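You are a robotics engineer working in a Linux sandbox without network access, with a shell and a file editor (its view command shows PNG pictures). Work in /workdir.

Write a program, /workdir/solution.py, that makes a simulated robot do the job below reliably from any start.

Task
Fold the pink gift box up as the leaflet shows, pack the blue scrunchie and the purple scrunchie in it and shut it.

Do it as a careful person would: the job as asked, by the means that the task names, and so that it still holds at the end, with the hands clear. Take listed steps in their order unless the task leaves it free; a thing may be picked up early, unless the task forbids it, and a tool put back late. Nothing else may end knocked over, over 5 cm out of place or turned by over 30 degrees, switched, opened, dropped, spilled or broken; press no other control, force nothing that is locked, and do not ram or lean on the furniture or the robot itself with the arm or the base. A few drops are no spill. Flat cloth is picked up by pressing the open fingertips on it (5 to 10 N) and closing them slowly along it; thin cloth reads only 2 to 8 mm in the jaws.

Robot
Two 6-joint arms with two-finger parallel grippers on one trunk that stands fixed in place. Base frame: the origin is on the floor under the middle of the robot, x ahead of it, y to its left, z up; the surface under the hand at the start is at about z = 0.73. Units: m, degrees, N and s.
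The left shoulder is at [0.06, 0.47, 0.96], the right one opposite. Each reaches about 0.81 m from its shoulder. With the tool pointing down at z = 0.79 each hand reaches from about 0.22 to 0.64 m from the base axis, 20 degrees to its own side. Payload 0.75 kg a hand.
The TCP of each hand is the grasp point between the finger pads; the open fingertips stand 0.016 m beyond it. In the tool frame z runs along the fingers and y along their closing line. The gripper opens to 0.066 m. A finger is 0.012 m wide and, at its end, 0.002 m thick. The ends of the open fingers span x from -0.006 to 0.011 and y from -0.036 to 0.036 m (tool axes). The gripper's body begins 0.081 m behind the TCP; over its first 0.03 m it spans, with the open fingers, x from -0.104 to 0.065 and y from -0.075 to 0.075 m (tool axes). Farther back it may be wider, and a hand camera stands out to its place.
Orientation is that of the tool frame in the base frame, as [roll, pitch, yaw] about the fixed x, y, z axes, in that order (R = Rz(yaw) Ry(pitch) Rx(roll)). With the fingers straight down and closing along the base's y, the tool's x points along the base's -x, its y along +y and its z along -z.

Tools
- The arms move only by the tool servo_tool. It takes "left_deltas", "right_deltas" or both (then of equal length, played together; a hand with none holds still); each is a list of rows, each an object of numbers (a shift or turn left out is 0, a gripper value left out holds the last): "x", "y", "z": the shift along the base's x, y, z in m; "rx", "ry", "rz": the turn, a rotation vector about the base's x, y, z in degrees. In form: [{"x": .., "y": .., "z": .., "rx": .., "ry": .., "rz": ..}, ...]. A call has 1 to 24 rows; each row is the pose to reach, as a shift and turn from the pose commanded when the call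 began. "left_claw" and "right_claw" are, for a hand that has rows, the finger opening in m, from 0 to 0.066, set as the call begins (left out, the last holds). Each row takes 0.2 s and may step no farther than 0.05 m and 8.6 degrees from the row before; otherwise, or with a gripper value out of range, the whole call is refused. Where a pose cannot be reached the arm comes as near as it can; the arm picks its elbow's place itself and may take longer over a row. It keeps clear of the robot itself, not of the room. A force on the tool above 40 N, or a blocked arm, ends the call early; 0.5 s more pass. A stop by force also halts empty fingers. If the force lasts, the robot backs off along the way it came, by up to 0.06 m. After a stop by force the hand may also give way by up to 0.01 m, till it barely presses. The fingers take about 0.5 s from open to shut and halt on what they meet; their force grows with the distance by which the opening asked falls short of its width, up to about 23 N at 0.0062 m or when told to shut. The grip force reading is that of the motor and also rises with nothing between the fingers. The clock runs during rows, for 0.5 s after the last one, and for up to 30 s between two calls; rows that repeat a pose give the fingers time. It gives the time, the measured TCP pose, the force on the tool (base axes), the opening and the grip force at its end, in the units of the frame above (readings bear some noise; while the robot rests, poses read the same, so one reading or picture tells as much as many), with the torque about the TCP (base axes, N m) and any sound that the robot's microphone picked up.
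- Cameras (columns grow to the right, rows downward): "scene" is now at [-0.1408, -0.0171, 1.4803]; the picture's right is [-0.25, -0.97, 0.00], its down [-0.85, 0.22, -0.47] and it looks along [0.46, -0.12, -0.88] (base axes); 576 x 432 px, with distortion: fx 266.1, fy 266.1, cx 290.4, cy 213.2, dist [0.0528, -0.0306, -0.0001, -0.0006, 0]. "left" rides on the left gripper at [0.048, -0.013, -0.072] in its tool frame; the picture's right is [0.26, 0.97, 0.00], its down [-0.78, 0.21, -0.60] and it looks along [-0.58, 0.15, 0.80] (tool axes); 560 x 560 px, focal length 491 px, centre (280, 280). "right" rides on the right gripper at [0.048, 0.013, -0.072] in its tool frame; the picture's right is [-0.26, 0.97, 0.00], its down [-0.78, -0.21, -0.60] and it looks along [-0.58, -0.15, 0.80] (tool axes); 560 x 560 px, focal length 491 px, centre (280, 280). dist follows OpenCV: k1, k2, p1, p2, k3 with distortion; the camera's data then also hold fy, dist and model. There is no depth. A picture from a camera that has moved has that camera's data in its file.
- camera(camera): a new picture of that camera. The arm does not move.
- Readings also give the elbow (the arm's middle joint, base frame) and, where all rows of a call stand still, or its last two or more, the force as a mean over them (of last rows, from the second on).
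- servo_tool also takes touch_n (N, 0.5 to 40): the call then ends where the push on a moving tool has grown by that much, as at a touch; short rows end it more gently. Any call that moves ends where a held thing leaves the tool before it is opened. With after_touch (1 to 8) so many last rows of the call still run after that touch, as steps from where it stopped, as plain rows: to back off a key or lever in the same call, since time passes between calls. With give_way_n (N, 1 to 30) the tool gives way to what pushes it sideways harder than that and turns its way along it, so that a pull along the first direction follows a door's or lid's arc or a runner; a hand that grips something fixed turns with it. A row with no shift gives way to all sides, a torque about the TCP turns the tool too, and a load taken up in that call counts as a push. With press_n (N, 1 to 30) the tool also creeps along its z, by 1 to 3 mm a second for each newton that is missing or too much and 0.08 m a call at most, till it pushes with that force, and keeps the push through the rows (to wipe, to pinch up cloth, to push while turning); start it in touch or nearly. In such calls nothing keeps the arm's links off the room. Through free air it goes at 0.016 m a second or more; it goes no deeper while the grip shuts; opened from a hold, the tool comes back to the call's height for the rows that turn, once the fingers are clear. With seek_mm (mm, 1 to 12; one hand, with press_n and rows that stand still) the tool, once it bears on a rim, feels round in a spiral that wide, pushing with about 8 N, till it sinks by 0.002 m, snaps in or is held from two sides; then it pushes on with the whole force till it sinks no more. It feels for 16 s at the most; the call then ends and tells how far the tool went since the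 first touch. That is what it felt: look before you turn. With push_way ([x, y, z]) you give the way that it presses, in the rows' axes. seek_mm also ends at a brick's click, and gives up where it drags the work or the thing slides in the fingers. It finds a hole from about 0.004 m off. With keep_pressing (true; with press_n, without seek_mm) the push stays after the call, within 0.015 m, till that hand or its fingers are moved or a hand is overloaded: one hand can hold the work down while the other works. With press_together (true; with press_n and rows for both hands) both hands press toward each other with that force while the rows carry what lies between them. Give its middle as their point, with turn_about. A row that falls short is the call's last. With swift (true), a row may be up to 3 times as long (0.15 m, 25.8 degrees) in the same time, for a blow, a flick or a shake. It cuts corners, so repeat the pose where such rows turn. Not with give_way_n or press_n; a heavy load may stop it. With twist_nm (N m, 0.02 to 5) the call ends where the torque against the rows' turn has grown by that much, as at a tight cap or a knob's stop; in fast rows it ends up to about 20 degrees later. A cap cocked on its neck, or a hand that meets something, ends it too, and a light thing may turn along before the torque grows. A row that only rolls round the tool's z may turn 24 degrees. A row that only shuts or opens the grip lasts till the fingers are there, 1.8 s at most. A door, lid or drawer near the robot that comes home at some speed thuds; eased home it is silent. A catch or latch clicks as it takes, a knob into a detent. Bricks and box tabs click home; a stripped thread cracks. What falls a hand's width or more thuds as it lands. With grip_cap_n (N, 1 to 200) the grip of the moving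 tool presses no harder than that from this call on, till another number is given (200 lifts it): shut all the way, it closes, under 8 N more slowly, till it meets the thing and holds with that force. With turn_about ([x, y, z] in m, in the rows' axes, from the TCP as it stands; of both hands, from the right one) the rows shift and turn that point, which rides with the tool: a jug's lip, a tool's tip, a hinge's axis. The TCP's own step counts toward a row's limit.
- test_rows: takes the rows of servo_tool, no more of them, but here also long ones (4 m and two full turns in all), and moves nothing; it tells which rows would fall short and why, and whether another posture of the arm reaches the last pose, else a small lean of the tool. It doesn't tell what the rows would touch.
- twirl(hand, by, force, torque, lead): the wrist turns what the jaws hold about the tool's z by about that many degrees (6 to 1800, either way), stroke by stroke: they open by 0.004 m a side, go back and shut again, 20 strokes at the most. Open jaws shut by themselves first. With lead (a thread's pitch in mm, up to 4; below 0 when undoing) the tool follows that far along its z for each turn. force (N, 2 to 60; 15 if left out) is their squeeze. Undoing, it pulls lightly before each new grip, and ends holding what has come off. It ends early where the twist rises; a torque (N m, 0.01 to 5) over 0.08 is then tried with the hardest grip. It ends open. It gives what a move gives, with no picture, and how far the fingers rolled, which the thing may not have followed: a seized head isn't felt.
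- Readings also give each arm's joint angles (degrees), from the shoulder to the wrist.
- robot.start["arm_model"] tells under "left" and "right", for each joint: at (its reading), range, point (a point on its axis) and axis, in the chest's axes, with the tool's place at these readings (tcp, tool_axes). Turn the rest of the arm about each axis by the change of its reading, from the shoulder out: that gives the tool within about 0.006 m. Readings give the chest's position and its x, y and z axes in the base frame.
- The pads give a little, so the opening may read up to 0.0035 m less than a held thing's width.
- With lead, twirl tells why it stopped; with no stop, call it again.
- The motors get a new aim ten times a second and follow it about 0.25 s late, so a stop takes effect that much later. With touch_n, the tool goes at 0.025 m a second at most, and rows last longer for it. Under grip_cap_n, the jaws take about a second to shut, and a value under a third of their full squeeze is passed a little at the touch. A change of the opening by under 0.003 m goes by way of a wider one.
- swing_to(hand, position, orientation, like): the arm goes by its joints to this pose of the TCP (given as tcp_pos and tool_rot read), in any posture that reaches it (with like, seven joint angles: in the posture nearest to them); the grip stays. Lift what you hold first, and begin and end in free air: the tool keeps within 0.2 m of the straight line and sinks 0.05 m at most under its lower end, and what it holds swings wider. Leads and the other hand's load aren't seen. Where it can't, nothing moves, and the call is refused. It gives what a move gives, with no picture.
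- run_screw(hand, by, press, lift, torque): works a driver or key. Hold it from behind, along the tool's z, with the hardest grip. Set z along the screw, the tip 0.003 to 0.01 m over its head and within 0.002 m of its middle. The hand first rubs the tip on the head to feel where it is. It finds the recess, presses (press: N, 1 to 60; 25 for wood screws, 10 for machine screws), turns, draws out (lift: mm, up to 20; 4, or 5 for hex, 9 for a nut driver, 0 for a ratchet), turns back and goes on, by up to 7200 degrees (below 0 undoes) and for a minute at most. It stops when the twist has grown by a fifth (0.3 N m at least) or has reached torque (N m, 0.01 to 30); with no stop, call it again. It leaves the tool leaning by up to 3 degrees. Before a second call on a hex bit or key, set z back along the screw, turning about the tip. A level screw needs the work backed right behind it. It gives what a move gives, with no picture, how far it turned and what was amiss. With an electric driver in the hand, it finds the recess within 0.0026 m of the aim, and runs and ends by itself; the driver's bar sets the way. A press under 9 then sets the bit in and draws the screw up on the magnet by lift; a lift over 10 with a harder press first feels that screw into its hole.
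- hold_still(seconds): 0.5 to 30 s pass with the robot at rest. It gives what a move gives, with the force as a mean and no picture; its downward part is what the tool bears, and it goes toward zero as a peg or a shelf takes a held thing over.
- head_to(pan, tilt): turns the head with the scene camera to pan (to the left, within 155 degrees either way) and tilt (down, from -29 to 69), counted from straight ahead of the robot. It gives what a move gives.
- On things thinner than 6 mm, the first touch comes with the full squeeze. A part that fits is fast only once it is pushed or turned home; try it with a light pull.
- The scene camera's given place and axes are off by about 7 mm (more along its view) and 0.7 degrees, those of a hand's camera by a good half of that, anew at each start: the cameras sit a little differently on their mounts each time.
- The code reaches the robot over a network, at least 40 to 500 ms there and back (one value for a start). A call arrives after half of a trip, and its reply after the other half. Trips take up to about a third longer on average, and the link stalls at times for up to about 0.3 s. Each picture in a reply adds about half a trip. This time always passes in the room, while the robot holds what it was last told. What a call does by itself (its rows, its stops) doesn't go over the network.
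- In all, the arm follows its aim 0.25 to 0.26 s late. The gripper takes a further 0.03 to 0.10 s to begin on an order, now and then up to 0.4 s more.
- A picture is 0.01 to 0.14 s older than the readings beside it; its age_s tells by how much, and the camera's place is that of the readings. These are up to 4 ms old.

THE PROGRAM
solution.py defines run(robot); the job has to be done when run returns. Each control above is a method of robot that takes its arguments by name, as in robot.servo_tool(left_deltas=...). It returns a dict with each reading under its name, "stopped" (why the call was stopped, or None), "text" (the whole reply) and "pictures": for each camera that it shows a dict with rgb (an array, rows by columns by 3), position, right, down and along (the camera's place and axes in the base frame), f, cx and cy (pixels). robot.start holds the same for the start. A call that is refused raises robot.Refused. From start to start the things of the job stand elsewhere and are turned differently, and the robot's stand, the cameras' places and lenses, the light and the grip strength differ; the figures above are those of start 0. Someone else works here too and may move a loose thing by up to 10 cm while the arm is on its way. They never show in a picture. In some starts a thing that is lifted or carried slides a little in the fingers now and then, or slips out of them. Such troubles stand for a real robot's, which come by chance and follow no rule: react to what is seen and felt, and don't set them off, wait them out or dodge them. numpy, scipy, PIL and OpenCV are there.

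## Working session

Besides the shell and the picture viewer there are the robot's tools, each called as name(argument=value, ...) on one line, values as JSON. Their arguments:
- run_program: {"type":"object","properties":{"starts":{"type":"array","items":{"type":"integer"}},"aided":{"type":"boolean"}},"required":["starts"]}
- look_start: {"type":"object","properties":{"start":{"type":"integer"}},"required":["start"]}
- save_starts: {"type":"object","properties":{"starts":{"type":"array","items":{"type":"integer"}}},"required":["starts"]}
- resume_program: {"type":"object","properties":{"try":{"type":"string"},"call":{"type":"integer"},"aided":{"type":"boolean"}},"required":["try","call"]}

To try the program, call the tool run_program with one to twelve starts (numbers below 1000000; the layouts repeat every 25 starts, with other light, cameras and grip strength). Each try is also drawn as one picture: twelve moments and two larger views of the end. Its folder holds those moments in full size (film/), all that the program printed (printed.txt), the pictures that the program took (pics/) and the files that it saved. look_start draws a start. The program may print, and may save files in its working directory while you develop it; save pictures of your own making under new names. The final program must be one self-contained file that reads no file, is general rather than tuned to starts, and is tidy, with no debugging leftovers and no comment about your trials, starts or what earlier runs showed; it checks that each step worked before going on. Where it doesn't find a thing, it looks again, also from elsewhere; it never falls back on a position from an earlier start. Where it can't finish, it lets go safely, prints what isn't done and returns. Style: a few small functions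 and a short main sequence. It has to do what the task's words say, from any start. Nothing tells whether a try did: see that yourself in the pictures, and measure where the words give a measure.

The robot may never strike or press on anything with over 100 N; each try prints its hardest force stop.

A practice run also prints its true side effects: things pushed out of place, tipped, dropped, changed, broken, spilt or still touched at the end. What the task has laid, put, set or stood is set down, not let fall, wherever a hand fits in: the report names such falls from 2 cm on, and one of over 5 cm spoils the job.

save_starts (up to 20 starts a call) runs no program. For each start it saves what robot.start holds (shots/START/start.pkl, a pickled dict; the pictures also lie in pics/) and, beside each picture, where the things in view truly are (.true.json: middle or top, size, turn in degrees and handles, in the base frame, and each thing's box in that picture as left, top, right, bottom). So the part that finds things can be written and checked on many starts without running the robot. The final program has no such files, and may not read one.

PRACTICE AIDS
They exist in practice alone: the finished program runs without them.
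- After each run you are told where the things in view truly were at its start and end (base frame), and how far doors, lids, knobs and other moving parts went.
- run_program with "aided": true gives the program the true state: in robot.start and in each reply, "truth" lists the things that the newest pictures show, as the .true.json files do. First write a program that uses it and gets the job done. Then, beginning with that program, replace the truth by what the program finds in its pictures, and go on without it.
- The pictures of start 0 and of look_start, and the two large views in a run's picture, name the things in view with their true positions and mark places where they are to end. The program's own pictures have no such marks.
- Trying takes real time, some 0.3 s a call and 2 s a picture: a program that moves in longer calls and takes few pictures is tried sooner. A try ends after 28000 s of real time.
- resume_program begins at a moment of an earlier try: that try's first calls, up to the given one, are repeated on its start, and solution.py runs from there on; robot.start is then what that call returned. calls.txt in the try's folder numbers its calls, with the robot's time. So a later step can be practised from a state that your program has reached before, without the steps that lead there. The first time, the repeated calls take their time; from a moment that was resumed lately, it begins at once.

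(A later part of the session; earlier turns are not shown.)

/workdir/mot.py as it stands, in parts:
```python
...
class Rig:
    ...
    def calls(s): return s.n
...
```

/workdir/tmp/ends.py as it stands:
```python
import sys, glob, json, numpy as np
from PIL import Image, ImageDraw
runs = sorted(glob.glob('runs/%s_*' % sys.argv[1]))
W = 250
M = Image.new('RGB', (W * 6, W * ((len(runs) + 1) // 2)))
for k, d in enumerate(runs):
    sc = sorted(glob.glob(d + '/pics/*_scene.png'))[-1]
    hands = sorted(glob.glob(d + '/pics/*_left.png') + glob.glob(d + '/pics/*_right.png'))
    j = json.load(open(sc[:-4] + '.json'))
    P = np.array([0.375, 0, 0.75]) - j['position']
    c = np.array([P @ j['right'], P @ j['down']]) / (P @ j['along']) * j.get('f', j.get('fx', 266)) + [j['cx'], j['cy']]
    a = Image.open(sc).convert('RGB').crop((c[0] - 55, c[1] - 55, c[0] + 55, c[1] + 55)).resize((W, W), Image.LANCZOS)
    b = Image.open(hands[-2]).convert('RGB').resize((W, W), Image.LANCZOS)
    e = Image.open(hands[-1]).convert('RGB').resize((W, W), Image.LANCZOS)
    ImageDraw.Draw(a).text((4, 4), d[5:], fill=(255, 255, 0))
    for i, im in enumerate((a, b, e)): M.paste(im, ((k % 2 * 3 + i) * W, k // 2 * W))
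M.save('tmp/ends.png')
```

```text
truly, at the start (base frame, m): pink gift box middle [0.405, 0.018, 0.731], turned -19.0 degrees; blue scrunchie middle [0.388, 0.351, 0.739], turned -100.0 degrees; pink gift box inside top [0.406, 0.02, 0.733], turned -19.0 degrees; purple scrunchie middle [0.43, -0.276, 0.739], turned -45.0 degrees; pink gift box left lid wing middle [0.366, 0.216, 0.731], turned to 0.0 degrees (shut 90.0, open 0.0); pink gift box lid flap middle [0.485, 0.256, 0.731], turned to 0.0 degrees (shut 90.0, open 0.0); pink gift box lid middle [0.46, 0.181, 0.731], turned to -0.0 degrees (shut 90.0, open 0.0); pink gift box left back ear middle [0.328, 0.137, 0.731], turned to 0.0 degrees (shut 90.0, open 0.0); pink gift box back wall middle [0.433, 0.102, 0.731], turned to -0.0 degrees (shut 90.0, open 0.0); pink gift box right lid wing middle [0.556, 0.152, 0.731], turned to 0.0 degrees (shut 90.0, open 0.0); pink gift box left side middle [0.3, 0.054, 0.731], turned to -0.0 degrees (shut 90.0, open 0.0); pink gift box right back ear middle [0.538, 0.066, 0.731], turned to 0.0 degrees (shut 90.0, open 0.0); pink gift box left front ear middle [0.271, -0.032, 0.731], turned to -0.0 degrees (shut 90.0, open 0.0); pink gift box inner wall middle [0.359, -0.118, 0.731], turned to -0.0 degrees (shut 90.0, open 0.0); pink gift box wall top middle [0.368, -0.092, 0.731], turned to -0.0 degrees (shut 90.0, open 0.0); pink gift box front wall middle [0.377, -0.066, 0.731], turned to -0.0 degrees (shut 90.0, open 0.0)
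truly, at the end (base frame, m): blue shorts middle [0.401, 0.621, 0.748], its own corners (two of the hem, then the upper outer ends) [[0.413, 0.738, 0.76], [0.402, 0.59, 0.731], [0.39, 0.664, 0.732], [0.453, 0.692, 0.766]], the middle of its top edge [0.447, 0.714, 0.732], 30% lying open; pink gift box wall top middle [0.369, -0.109, 0.781], turned to 82.0 degrees (shut 90.0, open 0.0); pink gift box inner wall middle [0.369, -0.105, 0.757], turned to 97.1 degrees (shut 90.0, open 0.0); pink gift box lid flap middle [0.369, -0.1, 0.761], turned to 87.3 degrees (shut 90.0, open 0.0); pink gift box left side middle [0.284, -0.045, 0.756], turned to 89.9 degrees (shut 90.0, open 0.0); pink gift box left lid wing middle [0.29, -0.041, 0.763], turned to 94.5 degrees (shut 90.0, open 0.0); pink gift box lid middle [0.371, -0.041, 0.781], turned to 92.3 degrees (shut 90.0, open 0.0); pink gift box right lid wing middle [0.451, -0.046, 0.763], turned to 94.7 degrees (shut 90.0, open 0.0); pink gift box right side middle [0.457, -0.05, 0.756], turned to 91.4 degrees (shut 90.0, open 0.0)
truly, parts that move: pink gift box left lid wing turns from 90 (shut) to 0 (open) degrees: 0 at the start, 0 to 172 on the way, 94.5 at the end; pink gift box lid flap turns from 90 (shut) to 0 (open) degrees: 0 at the start, 0 to 143.2 on the way, 87.3 at the end; pink gift box lid turns from 90 (shut) to 0 (open) degrees: -0 at the start, -0.1 to 92.6 on the way, 92.3 at the end; pink gift box left back ear turns from 90 (shut) to 0 (open) degrees: 0 at the start, -77 to 172 on the way, 90.9 at the end; pink gift box back wall turns from 90 (shut) to 0 (open) degrees: -0 at the start, -0.9 to 90.7 on the way, 87.5 at the end; pink gift box right lid wing turns from 90 (shut) to 0 (open)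 degrees: 0 at the start, 0 to 172 on the way, 94.7 at the end; pink gift box left side turns from 90 (shut) to 0 (open) degrees: -0 at the start, -0 to 160.5 on the way, 89.9 at the end; pink gift box right back ear turns from 90 (shut) to 0 (open) degrees: 0 at the start, -77.1 to 172 on the way, 91.5 at the end
```

```bash
cd /workdir && python3 tmp/ends.py 067; for d in runs/067_*; do echo "$d: $(cat $d/printed.txt | head -3)"; done; for d in runs/066_* runs/067_*; do echo "$d swings $(grep -c swing_to $d/calls.txt) cams $(grep -c camera $d/calls.txt) scenes $(ls $d/pics | grep -c scene.png)"; done
```

```text
runs/067_start301: 
runs/067_start307: 
runs/067_start308: 
runs/067_start309: 
runs/067_start310: 
runs/067_start311: 
runs/067_start312: 
runs/067_start315: 
runs/067_start317: 
runs/067_start318: 
runs/067_start320: 
runs/067_start322: 
runs/066_start200 swings 10 cams 76 scenes 13
runs/066_start202 swings 7 cams 81 scenes 13
runs/066_start203 swings 14 cams 80 scenes 15
runs/066_start204 swings 2 cams 82 scenes 17
runs/066_start205 swings 8 cams 81 scenes 15
runs/066_start206 swings 6 cams 78 scenes 13
runs/066_start213 swings 6 cams 78 scenes 13
runs/066_start214 swings 6 cams 78 scenes 16
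runs/066_start216 swings 8 cams 79 scenes 15
runs/066_start219 swings 8 cams 78 scenes 16
runs/066_start221 swings 3 cams 77 scenes 15
runs/066_start224 swings 16 cams 78 scenes 16
runs/067_start301 swings 4 cams 83 scenes 15
runs/067_start307 swings 5 cams 81 scenes 15
runs/067_start308 swings 2 cams 74 scenes 13
runs/067_start309 swings 4 cams 76 scenes 13
runs/067_start310 swings 5 cams 86 scenes 17
runs/067_start311 swings 2 cams 76 scenes 13
runs/067_start312 swings 6 cams 80 scenes 16
runs/067_start315 swings 5 cams 78 scenes 13
runs/067_start317 swings 8 cams 77 scenes 14
runs/067_start318 swings 6 cams 76 scenes 13
runs/067_start320 swings 8 cams 80 scenes 16
runs/067_start322 swings 8 cams 74 scenes 13
```

View /workdir/tmp/ends.png

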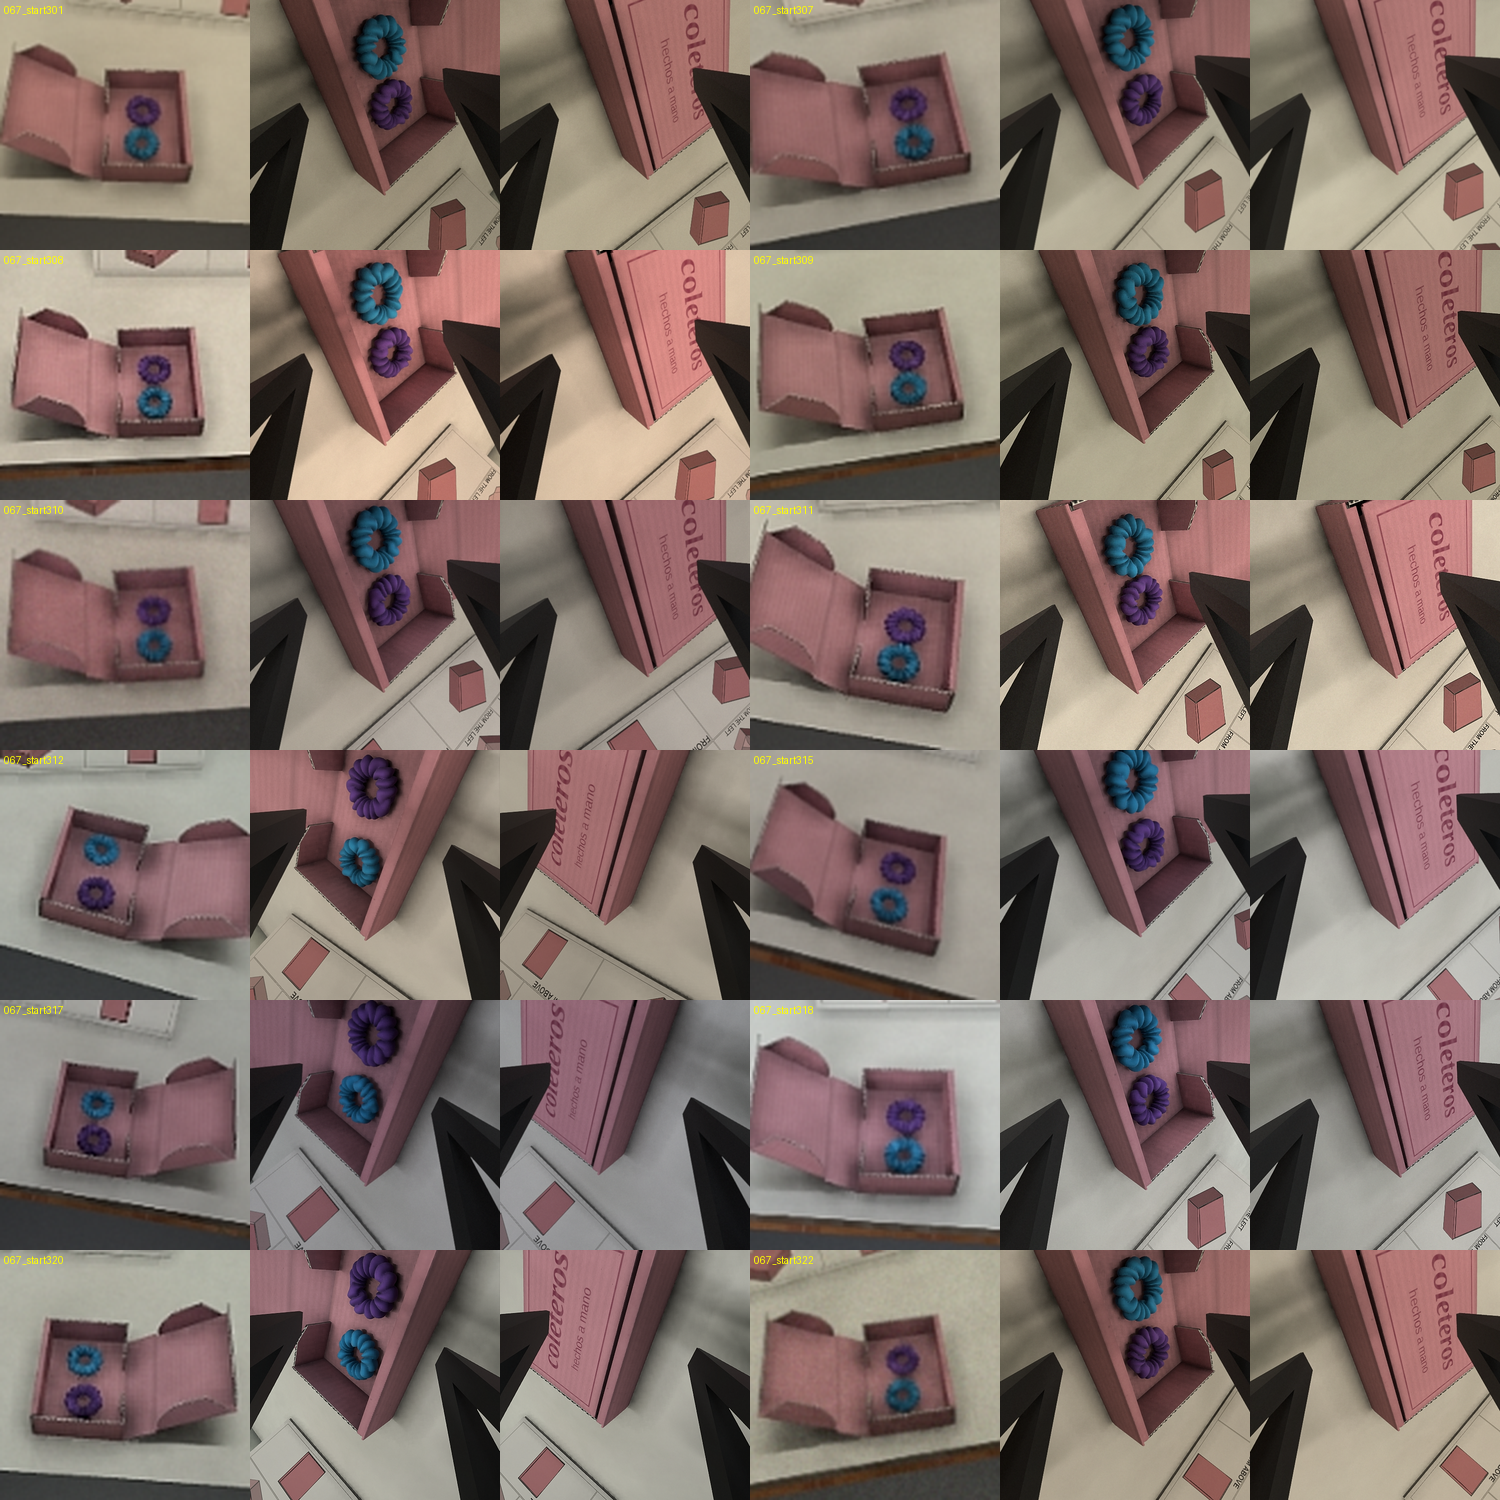

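```bash
cd /workdir && ls tmp | grep -i leaf; ls runs | head -8; python3 - <<'EOF'
import glob
for r in ('067_start308','067_start310','066_start202','066_start203','066_start204','067_start301','066_start224'):
    out=[];n=0
    for l in open('runs/%s/calls.txt'%r):
        w=l.split()
        if w[3]=='camera': out.append(n); n=0
        else: n+=1
    print(r,[k for k in out if k>7])
EOF
cmp solution.py runs/067_start310/solution.py && echo same
```

```text
003_start0
004_start0
005_start0
005_start12
005_start5
006_start0
007_start0
008_start0
067_start308 [17, 9, 17, 9, 14, 14, 14, 14, 17, 18, 44, 17, 17, 17, 15, 14, 14, 32]
067_start310 [12, 12, 17, 9, 17, 9, 14, 14, 14, 14, 17, 18, 62, 31, 17, 17, 17, 15, 14, 14, 32]
066_start202 [17, 9, 21, 9, 16, 14, 14, 14, 17, 17, 18, 48, 17, 17, 17, 15, 14, 14, 32]
066_start203 [12, 17, 9, 21, 9, 14, 14, 14, 14, 24, 18, 44, 17, 17, 17, 24, 15, 14, 14, 32]
066_start204 [12, 12, 17, 9, 17, 9, 14, 14, 14, 14, 17, 18, 44, 17, 17, 17, 15, 14, 14, 32]
067_start301 [12, 17, 9, 17, 9, 14, 14, 14, 14, 17, 18, 48, 17, 17, 17, 15, 14, 14, 32]
066_start224 [12, 28, 9, 17, 9, 14, 14, 14, 14, 21, 18, 58, 17, 17, 17, 15, 14, 14, 32]
same
```

```bash
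cd /workdir && ls tmp/*.png | head -60 | tr '\n' ' '; ls runs/003_start0/pics | grep png | tr '\n' ' '; ls runs | grep '^00[0-3]'
```

```text
tmp/a.png tmp/b.png tmp/ends.png tmp/m.png tmp/m0.png tmp/m18.png tmp/m9.png tmp/o1.png tmp/ov.png 000_left.png 000_right.png 000_scene.png 003_right.png 006_right.png 008_right.png 010_right.png 012_right.png 015_right.png 017_right.png 019_right.png 021_right.png 003_start0
```

```bash
cd /workdir && python3 - <<'EOF'
from PIL import Image
import glob
fs=[f for f in sorted(glob.glob('runs/003_start0/pics/*_right.png'))[1:7]]
M=Image.new('RGB',(560*3,560*2))
for k,f in enumerate(fs): M.paste(Image.open(f).convert('RGB').rotate(180),(k%3*560,k//3*560))
M.resize((1260,840),Image.LANCZOS).save('tmp/a.png')
EOF
```

```text
(no output)
```

View /workdir/tmp/a.png

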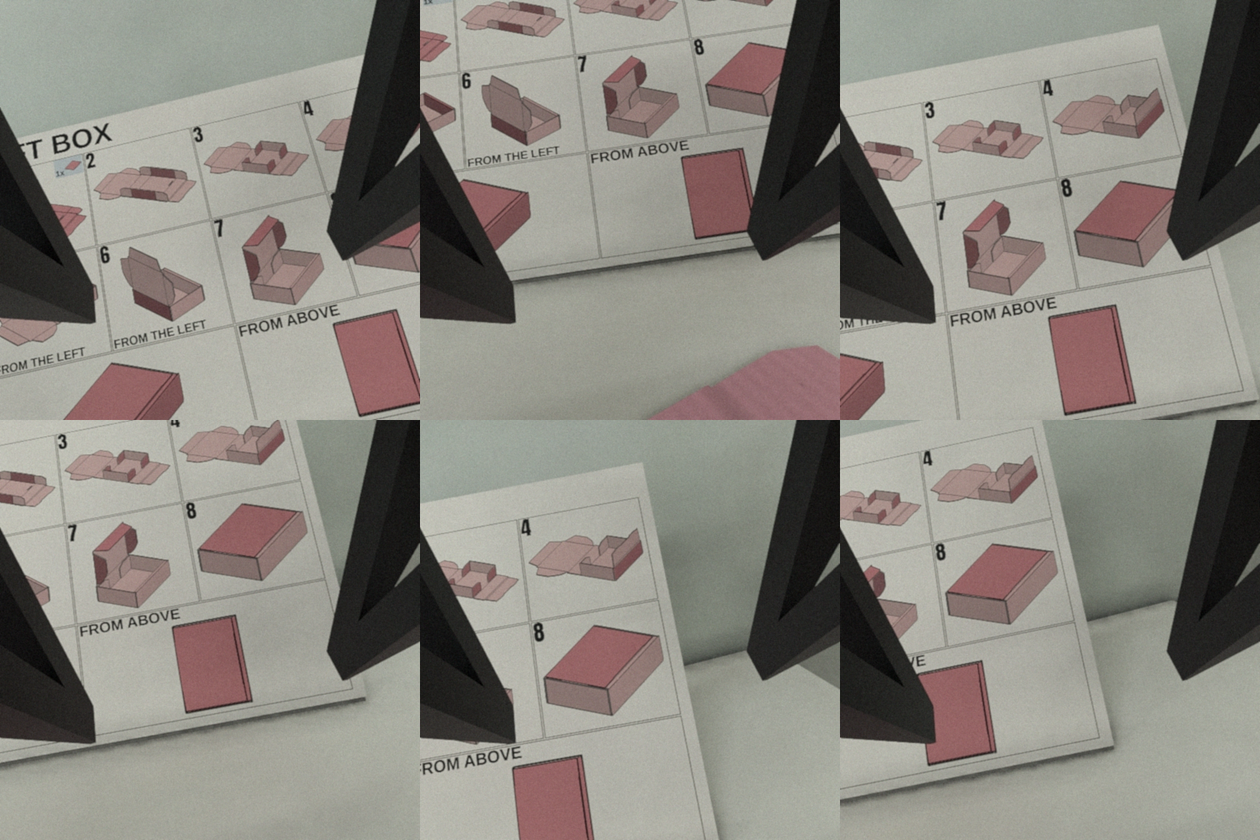

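run_program(starts=[423,51248,7010,88024,40003,123452,999001,65019,31337,500014], aided=false)

```text
start 423: the program ran to its end; ended at 1156 s after 564 calls; force stops 0; side effects: none; picture: runs/068_start423/film.png
truly, at the start (base frame, m): pink gift box middle [0.457, 0.003, 0.731], turned -14.0 degrees; blue scrunchie middle [0.675, 0.277, 0.739], turned -141.0 degrees; pink gift box inside top [0.457, 0.004, 0.733], turned -14.0 degrees; purple scrunchie middle [0.36, -0.304, 0.739], turned -122.0 degrees; blue shorts middle [0.401, 0.571, 0.748], its own corners (two of the hem, then the upper outer ends) [[0.413, 0.688, 0.76], [0.401, 0.54, 0.731], [0.39, 0.614, 0.732], [0.453, 0.642, 0.766]], the middle of its top edge [0.447, 0.664, 0.732], 30% lying open; pink gift box left front ear middle [0.327, -0.058, 0.731], turned to -0.0 degrees (shut 90.0, open 0.0); pink gift box inner wall middle [0.422, -0.137, 0.731], turned to -0.0 degrees (shut 90.0, open 0.0); pink gift box wall top middle [0.428, -0.111, 0.731], turned to -0.0 degrees (shut 90.0, open 0.0); pink gift box front wall middle [0.435, -0.084, 0.731], turned to -0.0 degrees (shut 90.0, open 0.0); pink gift box left side middle [0.349, 0.03, 0.731], turned to -0.0 degrees (shut 90.0, open 0.0); pink gift box right front ear middle [0.543, -0.112, 0.731], turned to -0.0 degrees (shut 90.0, open 0.0); pink gift box right side middle [0.565, -0.024, 0.731], turned to -0.0 degrees (shut 90.0, open 0.0); pink gift box left back ear middle [0.37, 0.115, 0.731], turned to 0.0 degrees (shut 90.0, open 0.0); folded blue shorts middle [0.649, 0.573, 0.753], turned -89.0 degrees; pink gift box back wall middle [0.478, 0.089, 0.731], turned to -0.0 degrees (shut 90.0, open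 0.0); folded blue shorts middle [0.638, 0.562, 0.737], turned -91.0 degrees
truly, at the end (base frame, m): blue shorts middle [0.401, 0.571, 0.748], its own corners (two of the hem, then the upper outer ends) [[0.413, 0.688, 0.76], [0.401, 0.54, 0.731], [0.39, 0.614, 0.732], [0.453, 0.642, 0.766]], the middle of its top edge [0.447, 0.664, 0.732], 30% lying open; pink gift box wall top middle [0.374, -0.109, 0.781], turned to 83.2 degrees (shut 90.0, open 0.0); pink gift box front wall middle [0.374, -0.112, 0.756], turned to 89.5 degrees (shut 90.0, open 0.0); pink gift box inner wall middle [0.373, -0.105, 0.757], turned to 95.9 degrees (shut 90.0, open 0.0); pink gift box lid flap middle [0.373, -0.101, 0.761], turned to 87.6 degrees (shut 90.0, open 0.0); pink gift box left side middle [0.287, -0.049, 0.756], turned to 89.9 degrees (shut 90.0, open 0.0); pink gift box left lid wing middle [0.293, -0.045, 0.763], turned to 95.5 degrees (shut 90.0, open 0.0); pink gift box lid middle [0.373, -0.041, 0.781], turned to 92.0 degrees (shut 90.0, open 0.0); pink gift box right lid wing middle [0.453, -0.043, 0.763], turned to 95.3 degrees (shut 90.0, open 0.0); pink gift box right side middle [0.459, -0.047, 0.756], turned to 91.4 degrees (shut 90.0, open 0.0); pink gift box back wall middle [0.373, 0.017, 0.756], turned to 87.5 degrees (shut 90.0, open 0.0); folded blue shorts middle [0.649, 0.573, 0.753], turned -89.0 degrees; folded blue shorts middle [0.638, 0.562, 0.737], turned -91.0 degrees
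truly, parts that move: pink gift box left front ear turns from 90 (shut) to 0 (open) degrees: -0 at the start, -77.9 to 172 on the way, 89.6 at the end; pink gift box inner wall turns from 90 (shut) to 0 (open) degrees: -0 at the start, -0 to 154.2 on the way, 95.9 at the end; pink gift box wall top turns from 90 (shut) to 0 (open) degrees: -0 at the start, -0.1 to 84.4 on the way, 83.2 at the end; pink gift box front wall turns from 90 (shut) to 0 (open) degrees: -0 at the start, -0.2 to 90.6 on the way, 89.5 at the end; pink gift box left side turns from 90 (shut) to 0 (open) degrees: -0 at the start, -0 to 160.9 on the way, 89.9 at the end; pink gift box right front ear turns from 90 (shut) to 0 (open) degrees: -0 at the start, -77.1 to 172 on the way, 89.6 at the end; pink gift box right side turns from 90 (shut) to 0 (open) degrees: -0 at the start, -0 to 160.7 on the way, 91.4 at the end; pink gift box left back ear turns from 90 (shut) to 0 (open) degrees: 0 at the start, -77.9 to 172 on the way, 91.2 at the end

start 51248: the program ran to its end; ended at 993 s after 578 calls; force stops 0; side effects: none; picture: runs/068_start51248/film.png
truly, at the start (base frame, m): pink gift box middle [0.457, 0.003, 0.731], turned -14.0 degrees; blue scrunchie middle [0.675, 0.277, 0.739], turned -141.0 degrees; pink gift box inside top [0.457, 0.004, 0.733], turned -14.0 degrees; purple scrunchie middle [0.36, -0.304, 0.739], turned -122.0 degrees; blue shorts middle [0.401, 0.571, 0.748], its own corners (two of the hem, then the upper outer ends) [[0.413, 0.688, 0.76], [0.401, 0.54, 0.731], [0.39, 0.614, 0.732], [0.453, 0.642, 0.766]], the middle of its top edge [0.447, 0.664, 0.732], 30% lying open; pink gift box left front ear middle [0.327, -0.058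, 0.731], turned to -0.0 degrees (shut 90.0, open 0.0); pink gift box inner wall middle [0.422, -0.137, 0.731], turned to -0.0 degrees (shut 90.0, open 0.0); pink gift box wall top middle [0.428, -0.111, 0.731], turned to -0.0 degrees (shut 90.0, open 0.0); pink gift box front wall middle [0.435, -0.084, 0.731], turned to -0.0 degrees (shut 90.0, open 0.0); pink gift box left side middle [0.349, 0.03, 0.731], turned to -0.0 degrees (shut 90.0, open 0.0); pink gift box right front ear middle [0.543, -0.112, 0.731], turned to -0.0 degrees (shut 90.0, open 0.0); pink gift box left back ear middle [0.37, 0.115, 0.731], turned to 0.0 degrees (shut 90.0, open 0.0); pink gift box right side middle [0.565, -0.024, 0.731], turned to -0.0 degrees (shut 90.0, open 0.0); pink gift box back wall middle [0.478, 0.089, 0.731], turned to -0.0 degrees (shut 90.0, open 0.0); folded blue shorts middle [0.649, 0.573, 0.753], turned -89.0 degrees; folded blue shorts middle [0.638, 0.562, 0.737], turned -91.0 degrees
truly, at the end (base frame, m): blue shorts middle [0.401, 0.571, 0.748], its own corners (two of the hem, then the upper outer ends) [[0.413, 0.688, 0.76], [0.401, 0.54, 0.731], [0.39, 0.614, 0.732], [0.453, 0.642, 0.766]], the middle of its top edge [0.447, 0.664, 0.732], 30% lying open; pink gift box wall top middle [0.372, -0.109, 0.781], turned to 79.9 degrees (shut 90.0, open 0.0); pink gift box front wall middle [0.372, -0.112, 0.756], turned to 89.5 degrees (shut 90.0, open 0.0); pink gift box inner wall middle [0.372, -0.105, 0.758], turned to 99.1 degrees (shut 90.0, open 0.0); pink gift box lid flap middle [0.372, -0.101, 0.758], turned to 86.4 degrees (shut 90.0, open 0.0); pink gift box left side middle [0.286, -0.047, 0.756], turned to 89.9 degrees (shut 90.0, open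 0.0); pink gift box left lid wing middle [0.292, -0.042, 0.761], turned to 93.5 degrees (shut 90.0, open 0.0); pink gift box lid middle [0.373, -0.041, 0.779], turned to 93.4 degrees (shut 90.0, open 0.0); pink gift box right lid wing middle [0.454, -0.044, 0.761], turned to 93.5 degrees (shut 90.0, open 0.0); pink gift box right side middle [0.458, -0.049, 0.756], turned to 91.4 degrees (shut 90.0, open 0.0); pink gift box back wall middle [0.373, 0.017, 0.756], turned to 87.6 degrees (shut 90.0, open 0.0); folded blue shorts middle [0.649, 0.573, 0.753], turned -89.0 degrees; folded blue shorts middle [0.638, 0.562, 0.737], turned -91.0 degrees
truly, parts that move: pink gift box left front ear turns from 90 (shut) to 0 (open) degrees: -0 at the start, -77.8 to 172 on the way, 89.6 at the end; pink gift box inner wall turns from 90 (shut) to 0 (open) degrees: -0 at the start, -0 to 154.1 on the way, 99.1 at the end; pink gift box wall top turns from 90 (shut) to 0 (open) degrees: -0 at the start, -0.1 to 82.9 on the way, 79.9 at the end; pink gift box front wall turns from 90 (shut) to 0 (open) degrees: -0 at the start, -0.2 to 90.6 on the way, 89.5 at the end; pink gift box left side turns from 90 (shut) to 0 (open) degrees: -0 at the start, -0 to 161 on the way, 89.9 at the end; pink gift box right front ear turns from 90 (shut) to 0 (open) degrees: -0 at the start, -77 to 171.8 on the way, 89.6 at the end; pink gift box left back ear turns from 90 (shut) to 0 (open) degrees: 0 at the start, -77.6 to 172 on the way, 90.6 at the end; pink gift box right side turns from 90 (shut) to 0 (open) degrees: -0 at the start, -0 to 161.2 on the way, 91.4 at the end

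start 7010: the program ran to its end; ended at 1204 s after 597 calls; force stops 0; side effects: none; picture: runs/068_start7010/film.png
truly, at the start (base frame, m): pink gift box middle [0.338, 0.017, 0.731], turned 42.0 degrees; blue scrunchie middle [0.397, 0.248, 0.739], turned -91.0 degrees; pink gift box inside top [0.337, 0.018, 0.733], turned 42.0 degrees; purple scrunchie middle [0.369, -0.265, 0.739], turned -25.0 degrees; pink gift box left front ear middle [0.316, -0.124, 0.731], turned to -0.0 degrees (shut 90.0, open 0.0); pink gift box front wall middle [0.397, -0.049, 0.731], turned to -0.0 degrees (shut 90.0, open 0.0); pink gift box wall top middle [0.416, -0.07, 0.731], turned to -0.0 degrees (shut 90.0, open 0.0); pink gift box right back ear middle [0.361, 0.157, 0.731], turned to 0.0 degrees (shut 90.0, open 0.0); pink gift box left side middle [0.255, -0.057, 0.731], turned to 0.0 degrees (shut 90.0, open 0.0); pink gift box back wall middle [0.279, 0.083, 0.731], turned to -0.0 degrees (shut 90.0, open 0.0); pink gift box inner wall middle [0.434, -0.09, 0.731], turned to -0.0 degrees (shut 90.0, open 0.0); pink gift box right side middle [0.421, 0.091, 0.731], turned to -0.0 degrees (shut 90.0, open 0.0); pink gift box right lid wing middle [0.295, 0.214, 0.731], turned to 0.0 degrees (shut 90.0, open 0.0); pink gift box lid middle [0.223, 0.145, 0.731], turned to -0.0 degrees (shut 90.0, open 0.0); pink gift box right front ear middle [0.481, 0.024, 0.731], turned to -0.0 degrees (shut 90.0, open 0.0); leaflet middle [0.676, -0.063, 0.863], turned -98.0 degrees
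truly, at the end (base frame, m): blue shorts middle [0.301, 0.571, 0.748], its own corners (two of the hem, then the upper outer ends) [[0.313, 0.688, 0.76], [0.301, 0.54, 0.731], [0.29, 0.614, 0.732], [0.353, 0.642, 0.766]], the middle of its top edge [0.347, 0.664, 0.732], 30% lying open; pink gift box wall top middle [0.37, -0.108, 0.781], turned to 78.4 degrees (shut 90.0, open 0.0); pink gift box inner wall middle [0.37, -0.104, 0.758], turned to 100.6 degrees (shut 90.0, open 0.0); pink gift box lid flap middle [0.371, -0.099, 0.762], turned to 88.1 degrees (shut 90.0, open 0.0); folded blue shorts middle [0.549, 0.573, 0.753], turned -89.0 degrees; folded blue shorts middle [0.538, 0.562, 0.737], turned -91.0 degrees; pink gift box left lid wing middle [0.292, -0.041, 0.764], turned to 95.6 degrees (shut 90.0, open 0.0); pink gift box left side middle [0.285, -0.045, 0.756], turned to 90.0 degrees (shut 90.0, open 0.0); pink gift box lid middle [0.372, -0.039, 0.781], turned to 91.5 degrees (shut 90.0, open 0.0); pink gift box back wall middle [0.373, 0.019, 0.756], turned to 87.5 degrees (shut 90.0, open 0.0); pink gift box right lid wing middle [0.452, -0.044, 0.763], turned to 95.3 degrees (shut 90.0, open 0.0)
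truly, parts that move: pink gift box left front ear turns from 90 (shut) to 0 (open) degrees: -0 at the start, -74.1 to 172 on the way, 89.6 at the end; pink gift box front wall turns from 90 (shut) to 0 (open) degrees: -0 at the start, -0.2 to 90.7 on the way, 89.5 at the end; pink gift box wall top turns from 90 (shut) to 0 (open) degrees: -0 at the start, -0.2 to 79.8 on the way, 78.4 at the end; pink gift box right back ear turns from 90 (shut) to 0 (open) degrees: 0 at the start, -77.6 to 172 on the way, 91.8 at the end; pink gift box left side turns from 90 (shut) to 0 (open) degrees: 0 at the start, 0 to 160.7 on the way, 90 at the end; pink gift box back wall turns from 90 (shut) to 0 (open) degrees: -0 at the start, -1 to 90.7 on the way, 87.5 at the end; pink gift box inner wall turns from 90 (shut) to 0 (open) degrees: -0 at the start, -0 to 154.1 on the way, 100.6 at the end; pink gift box right side turns from 90 (shut) to 0 (open) degrees: -0 at the start, -0 to 160.9 on the way, 91.4 at the end

start 88024: the program ran to its end; ended at 1204 s after 600 calls; force stops 0; side effects: none; picture: runs/068_start88024/film.png
truly, at the start (base frame, m): pink gift box middle [0.398, 0.094, 0.731], turned -172.0 degrees; blue scrunchie middle [0.393, 0.399, 0.739], turned -21.0 degrees; pink gift box inside top [0.399, 0.092, 0.733], turned -172.0 degrees; purple scrunchie middle [0.378, -0.23, 0.739], turned -110.0 degrees; pink gift box right lid wing middle [0.324, -0.094, 0.731], turned to 0.0 degrees (shut 90.0, open 0.0); pink gift box lid middle [0.423, -0.076, 0.731], turned to -0.0 degrees (shut 90.0, open 0.0); pink gift box right back ear middle [0.301, -0.009, 0.731], turned to 0.0 degrees (shut 90.0, open 0.0); pink gift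 box lid flap middle [0.434, -0.155, 0.731], turned to 0.0 degrees (shut 90.0, open 0.0); pink gift box back wall middle [0.411, 0.006, 0.731], turned to -0.0 degrees (shut 90.0, open 0.0); pink gift box left lid wing middle [0.523, -0.065, 0.731], turned to 0.0 degrees (shut 90.0, open 0.0); pink gift box right side middle [0.288, 0.078, 0.731], turned to -0.0 degrees (shut 90.0, open 0.0); pink gift box wall top middle [0.382, 0.21, 0.731], turned to -0.0 degrees (shut 90.0, open 0.0); pink gift box inner wall middle [0.378, 0.237, 0.731], turned to -0.0 degrees (shut 90.0, open 0.0); pink gift box front wall middle [0.386, 0.182, 0.731], turned to -0.0 degrees (shut 90.0, open 0.0); pink gift box left back ear middle [0.521, 0.023, 0.731], turned to 0.0 degrees (shut 90.0, open 0.0); pink gift box right front ear middle [0.276, 0.167, 0.731], turned to -0.0 degrees (shut 90.0, open 0.0)
truly, at the end (base frame, m): pink gift box middle [0.374, 0.047, 0.731], turned 180.0 degrees; blue shorts middle [0.351, 0.621, 0.748], its own corners (two of the hem, then the upper outer ends) [[0.363, 0.738, 0.76], [0.352, 0.59, 0.731], [0.34, 0.664, 0.732], [0.403, 0.692, 0.766]], the middle of its top edge [0.397, 0.714, 0.732], 30% lying open; pink gift box wall top middle [0.374, 0.108, 0.781], turned to 78.1 degrees (shut 90.0, open 0.0); pink gift box front wall middle [0.374, 0.111, 0.756], turned to 89.6 degrees (shut 90.0, open 0.0); pink gift box inner wall middle [0.374, 0.104, 0.758], turned to 100.9 degrees (shut 90.0, open 0.0); pink gift box lid flap middle [0.374, 0.1, 0.761], turned to 87.3 degrees (shut 90.0, open 0.0); pink gift box right side middle [0.287, 0.047, 0.756], turned to 89.9 degrees (shut 90.0, open 0.0); pink gift box right lid wing middle [0.293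, 0.043, 0.762], turned to 95.3 degrees (shut 90.0, open 0.0); pink gift box lid middle [0.374, 0.04, 0.781], turned to 92.4 degrees (shut 90.0, open 0.0); folded blue shorts middle [0.6, 0.623, 0.753], turned -89.0 degrees; folded blue shorts middle [0.588, 0.612, 0.737], turned -91.0 degrees; pink gift box back wall middle [0.373, -0.018, 0.756], turned to 87.6 degrees (shut 90.0, open 0.0); pink gift box left lid wing middle [0.454, 0.042, 0.763], turned to 95.1 degrees (shut 90.0, open 0.0); pink gift box left side middle [0.459, 0.046, 0.756], turned to 91.4 degrees (shut 90.0, open 0.0)
truly, parts that move: pink gift box right lid wing turns from 90 (shut) to 0 (open) degrees: 0 at the start, 0 to 172 on the way, 95.3 at the end; pink gift box lid turns from 90 (shut) to 0 (open) degrees: -0 at the start, -0.1 to 92.6 on the way, 92.4 at the end; pink gift box right back ear turns from 90 (shut) to 0 (open) degrees: 0 at the start, -76.8 to 172 on the way, 91.1 at the end; pink gift box lid flap turns from 90 (shut) to 0 (open) degrees: 0 at the start, 0 to 144.4 on the way, 87.3 at the end; pink gift box back wall turns from 90 (shut) to 0 (open) degrees: -0 at the start, -1.1 to 90.7 on the way, 87.6 at the end; pink gift box left lid wing turns from 90 (shut) to 0 (open) degrees: 0 at the start, 0 to 172 on the way, 95.1 at the end; pink gift box right side turns from 90 (shut) to 0 (open) degrees: -0 at the start, -0 to 160.6 on the way, 89.9 at the end; pink gift box wall top turns from 90 (shut) to 0 (open) degrees: -0 at the start, -0.3 to 83.3 on the way, 78.1 at the end

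start 40003: the program ran to its end; ended at 1090 s after 596 calls; force stops 0; side effects: none; picture: runs/068_start40003/film.png
truly, at the start (base frame, m): pink gift box middle [0.387, -0.13, 0.731], turned 11.0 degrees; blue scrunchie middle [0.395, 0.205, 0.739], turned 66.0 degrees; pink gift box inside top [0.387, -0.129, 0.733], turned 11.0 degrees; purple scrunchie middle [0.395, -0.389, 0.739], turned -81.0 degrees; pink gift box inner wall middle [0.414, -0.272, 0.731], turned to -0.0 degrees (shut 90.0, open 0.0); pink gift box wall top middle [0.409, -0.245, 0.731], turned to -0.0 degrees (shut 90.0, open 0.0); pink gift box front wall middle [0.404, -0.217, 0.731], turned to -0.0 degrees (shut 90.0, open 0.0); pink gift box left front ear middle [0.295, -0.24, 0.731], turned to -0.0 degrees (shut 90.0, open 0.0); pink gift box right front ear middle [0.513, -0.197, 0.731], turned to -0.0 degrees (shut 90.0, open 0.0); pink gift box left side middle [0.278, -0.151, 0.731], turned to -0.0 degrees (shut 90.0, open 0.0); pink gift box right side middle [0.496, -0.109, 0.731], turned to -0.0 degrees (shut 90.0, open 0.0); pink gift box left lid wing middle [0.255, 0.023, 0.731], turned to 0.0 degrees (shut 90.0, open 0.0); pink gift box lid middle [0.354, 0.039, 0.731], turned to -0.0 degrees (shut 90.0, open 0.0); pink gift box left back ear middle [0.261, -0.065, 0.731], turned to 0.0 degrees (shut 90.0, open 0.0); pink gift box back wall middle [0.37, -0.043, 0.731], turned to -0.0 degrees (shut 90.0, open 0.0); pink gift box lid flap middle [0.339, 0.116, 0.731], turned to 0.0 degrees (shut 90.0, open 0.0)
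truly, at the end (base frame, m): pink gift box middle [0.386, -0.044, 0.731], turned 1.0 degrees; blue scrunchie middle [0.357, -0.043, 0.742], turned 61.0 degrees; pink gift box inside top [0.386, -0.042, 0.733], turned 1.0 degrees; purple scrunchie middle [0.414, -0.043, 0.742], turned -36.0 degrees; blue shorts middle [0.351, 0.521, 0.748], its own corners (two of the hem, then the upper outer ends) [[0.363, 0.638, 0.76], [0.351, 0.49, 0.731], [0.34, 0.564, 0.732], [0.403, 0.592, 0.766]], the middle of its top edge [0.397, 0.614, 0.732], 30% lying open; pink gift box wall top middle [0.387, -0.105, 0.781], turned to 85.8 degrees (shut 90.0, open 0.0); pink gift box front wall middle [0.387, -0.108, 0.756], turned to 89.4 degrees (shut 90.0, open 0.0); pink gift box inner wall middle [0.387, -0.101, 0.757], turned to 93.4 degrees (shut 90.0, open 0.0); pink gift box lid middle [0.384, 0.053, 0.828], turned to 40.0 degrees (shut 90.0, open 0.0); pink gift box lid flap middle [0.385, 0.034, 0.893], turned to 71.3 degrees (shut 90.0, open 0.0); folded blue shorts middle [0.599, 0.523, 0.753], turned -89.0 degrees; folded blue shorts middle [0.588, 0.512, 0.737], turned -91.0 degrees; pink gift box left lid wing middle [0.304, 0.033, 0.831], turned to 93.2 degrees (shut 90.0, open 0.0); pink gift box left side middle [0.299, -0.045, 0.756], turned to 89.2 degrees (shut 90.0, open 0.0); pink gift box back wall middle [0.385, 0.036, 0.75], turned to 49.4 degrees (shut 90.0, open 0.0); pink gift box right side middle [0.473, -0.043, 0.756], turned to 89.0 degrees (shut 90.0, open 0.0)
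truly, parts that move: pink gift box inner wall turns from 90 (shut) to 0 (open) degrees: -0 at the start, -0 to 154.9 on the way, 93.4 at the end; pink gift box wall top turns from 90 (shut) to 0 (open) degrees: -0 at the start, -0.2 to 86.7 on the way, 85.8 at the end; pink gift box front wall turns from 90 (shut) to 0 (open) degrees: -0 at the start, -0.2 to 90.7 on the way, 89.4 at the end; pink gift box left front ear turns from 90 (shut) to 0 (open) degrees: -0 at the start, -74.6 to 172 on the way, 89.6 at the end; pink gift box right front ear turns from 90 (shut) to 0 (open) degrees: -0 at the start, -75.7 to 172 on the way, 89.6 at the end; pink gift box left side turns from 90 (shut) to 0 (open) degrees: -0 at the start, -0 to 160.6 on the way, 89.2 at the end; pink gift box right side turns from 90 (shut) to 0 (open) degrees: -0 at the start, -0 to 161.4 on the way, 89 at the end; pink gift box left lid wing turns from 90 (shut) to 0 (open) degrees: 0 at the start, 0 to 172 on the way, 93.2 at the end
Stopped (Unfinished: the box could not be made out). Not done: the lid.

start 123452: the program ran to its end; ended at 1018 s after 582 calls; force stops 0; side effects: none; picture: runs/068_start123452/film.png
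truly, at the start (base frame, m): pink gift box middle [0.457, -0.037, 0.731], turned 17.0 degrees; blue scrunchie middle [0.644, 0.209, 0.739], turned 123.0 degrees; pink gift box inside top [0.456, -0.035, 0.733], turned 17.0 degrees; purple scrunchie middle [0.59, -0.319, 0.739], turned -173.0 degrees; pink gift box inner wall middle [0.5, -0.174, 0.731], turned to -0.0 degrees (shut 90.0, open 0.0); pink gift box left front ear middle [0.378, -0.156, 0.731], turned to -0.0 degrees (shut 90.0, open 0.0); pink gift box wall top middle [0.492, -0.148, 0.731], turned to -0.0 degrees (shut 90.0, open 0.0); pink gift box front wall middle [0.483, -0.122, 0.731], turned to -0.0 degrees (shut 90.0, open 0.0); pink gift box left side middle [0.351, -0.07, 0.731], turned to -0.0 degrees (shut 90.0, open 0.0); pink gift box right front ear middle [0.59, -0.09, 0.731], turned to -0.0 degrees (shut 90.0, open 0.0); blue shorts middle [0.451, 0.521, 0.748], its own corners (two of the hem, then the upper outer ends) [[0.463, 0.638, 0.76], [0.451, 0.49, 0.731], [0.44, 0.564, 0.732], [0.503, 0.592, 0.766]], the middle of its top edge [0.497, 0.614, 0.732], 30% lying open; pink gift box right side middle [0.563, -0.004, 0.731], turned to -0.0 degrees (shut 90.0, open 0.0); pink gift box left back ear middle [0.325, 0.014, 0.731], turned to 0.0 degrees (shut 90.0, open 0.0); pink gift box back wall middle [0.43, 0.048, 0.731], turned to -0.0 degrees (shut 90.0, open 0.0); pink gift box right back ear middle [0.536, 0.08, 0.731], turned to 0.0 degrees (shut 90.0, open 0.0); leaflet middle [0.818, -0.061, 0.863], turned -85.0 degrees
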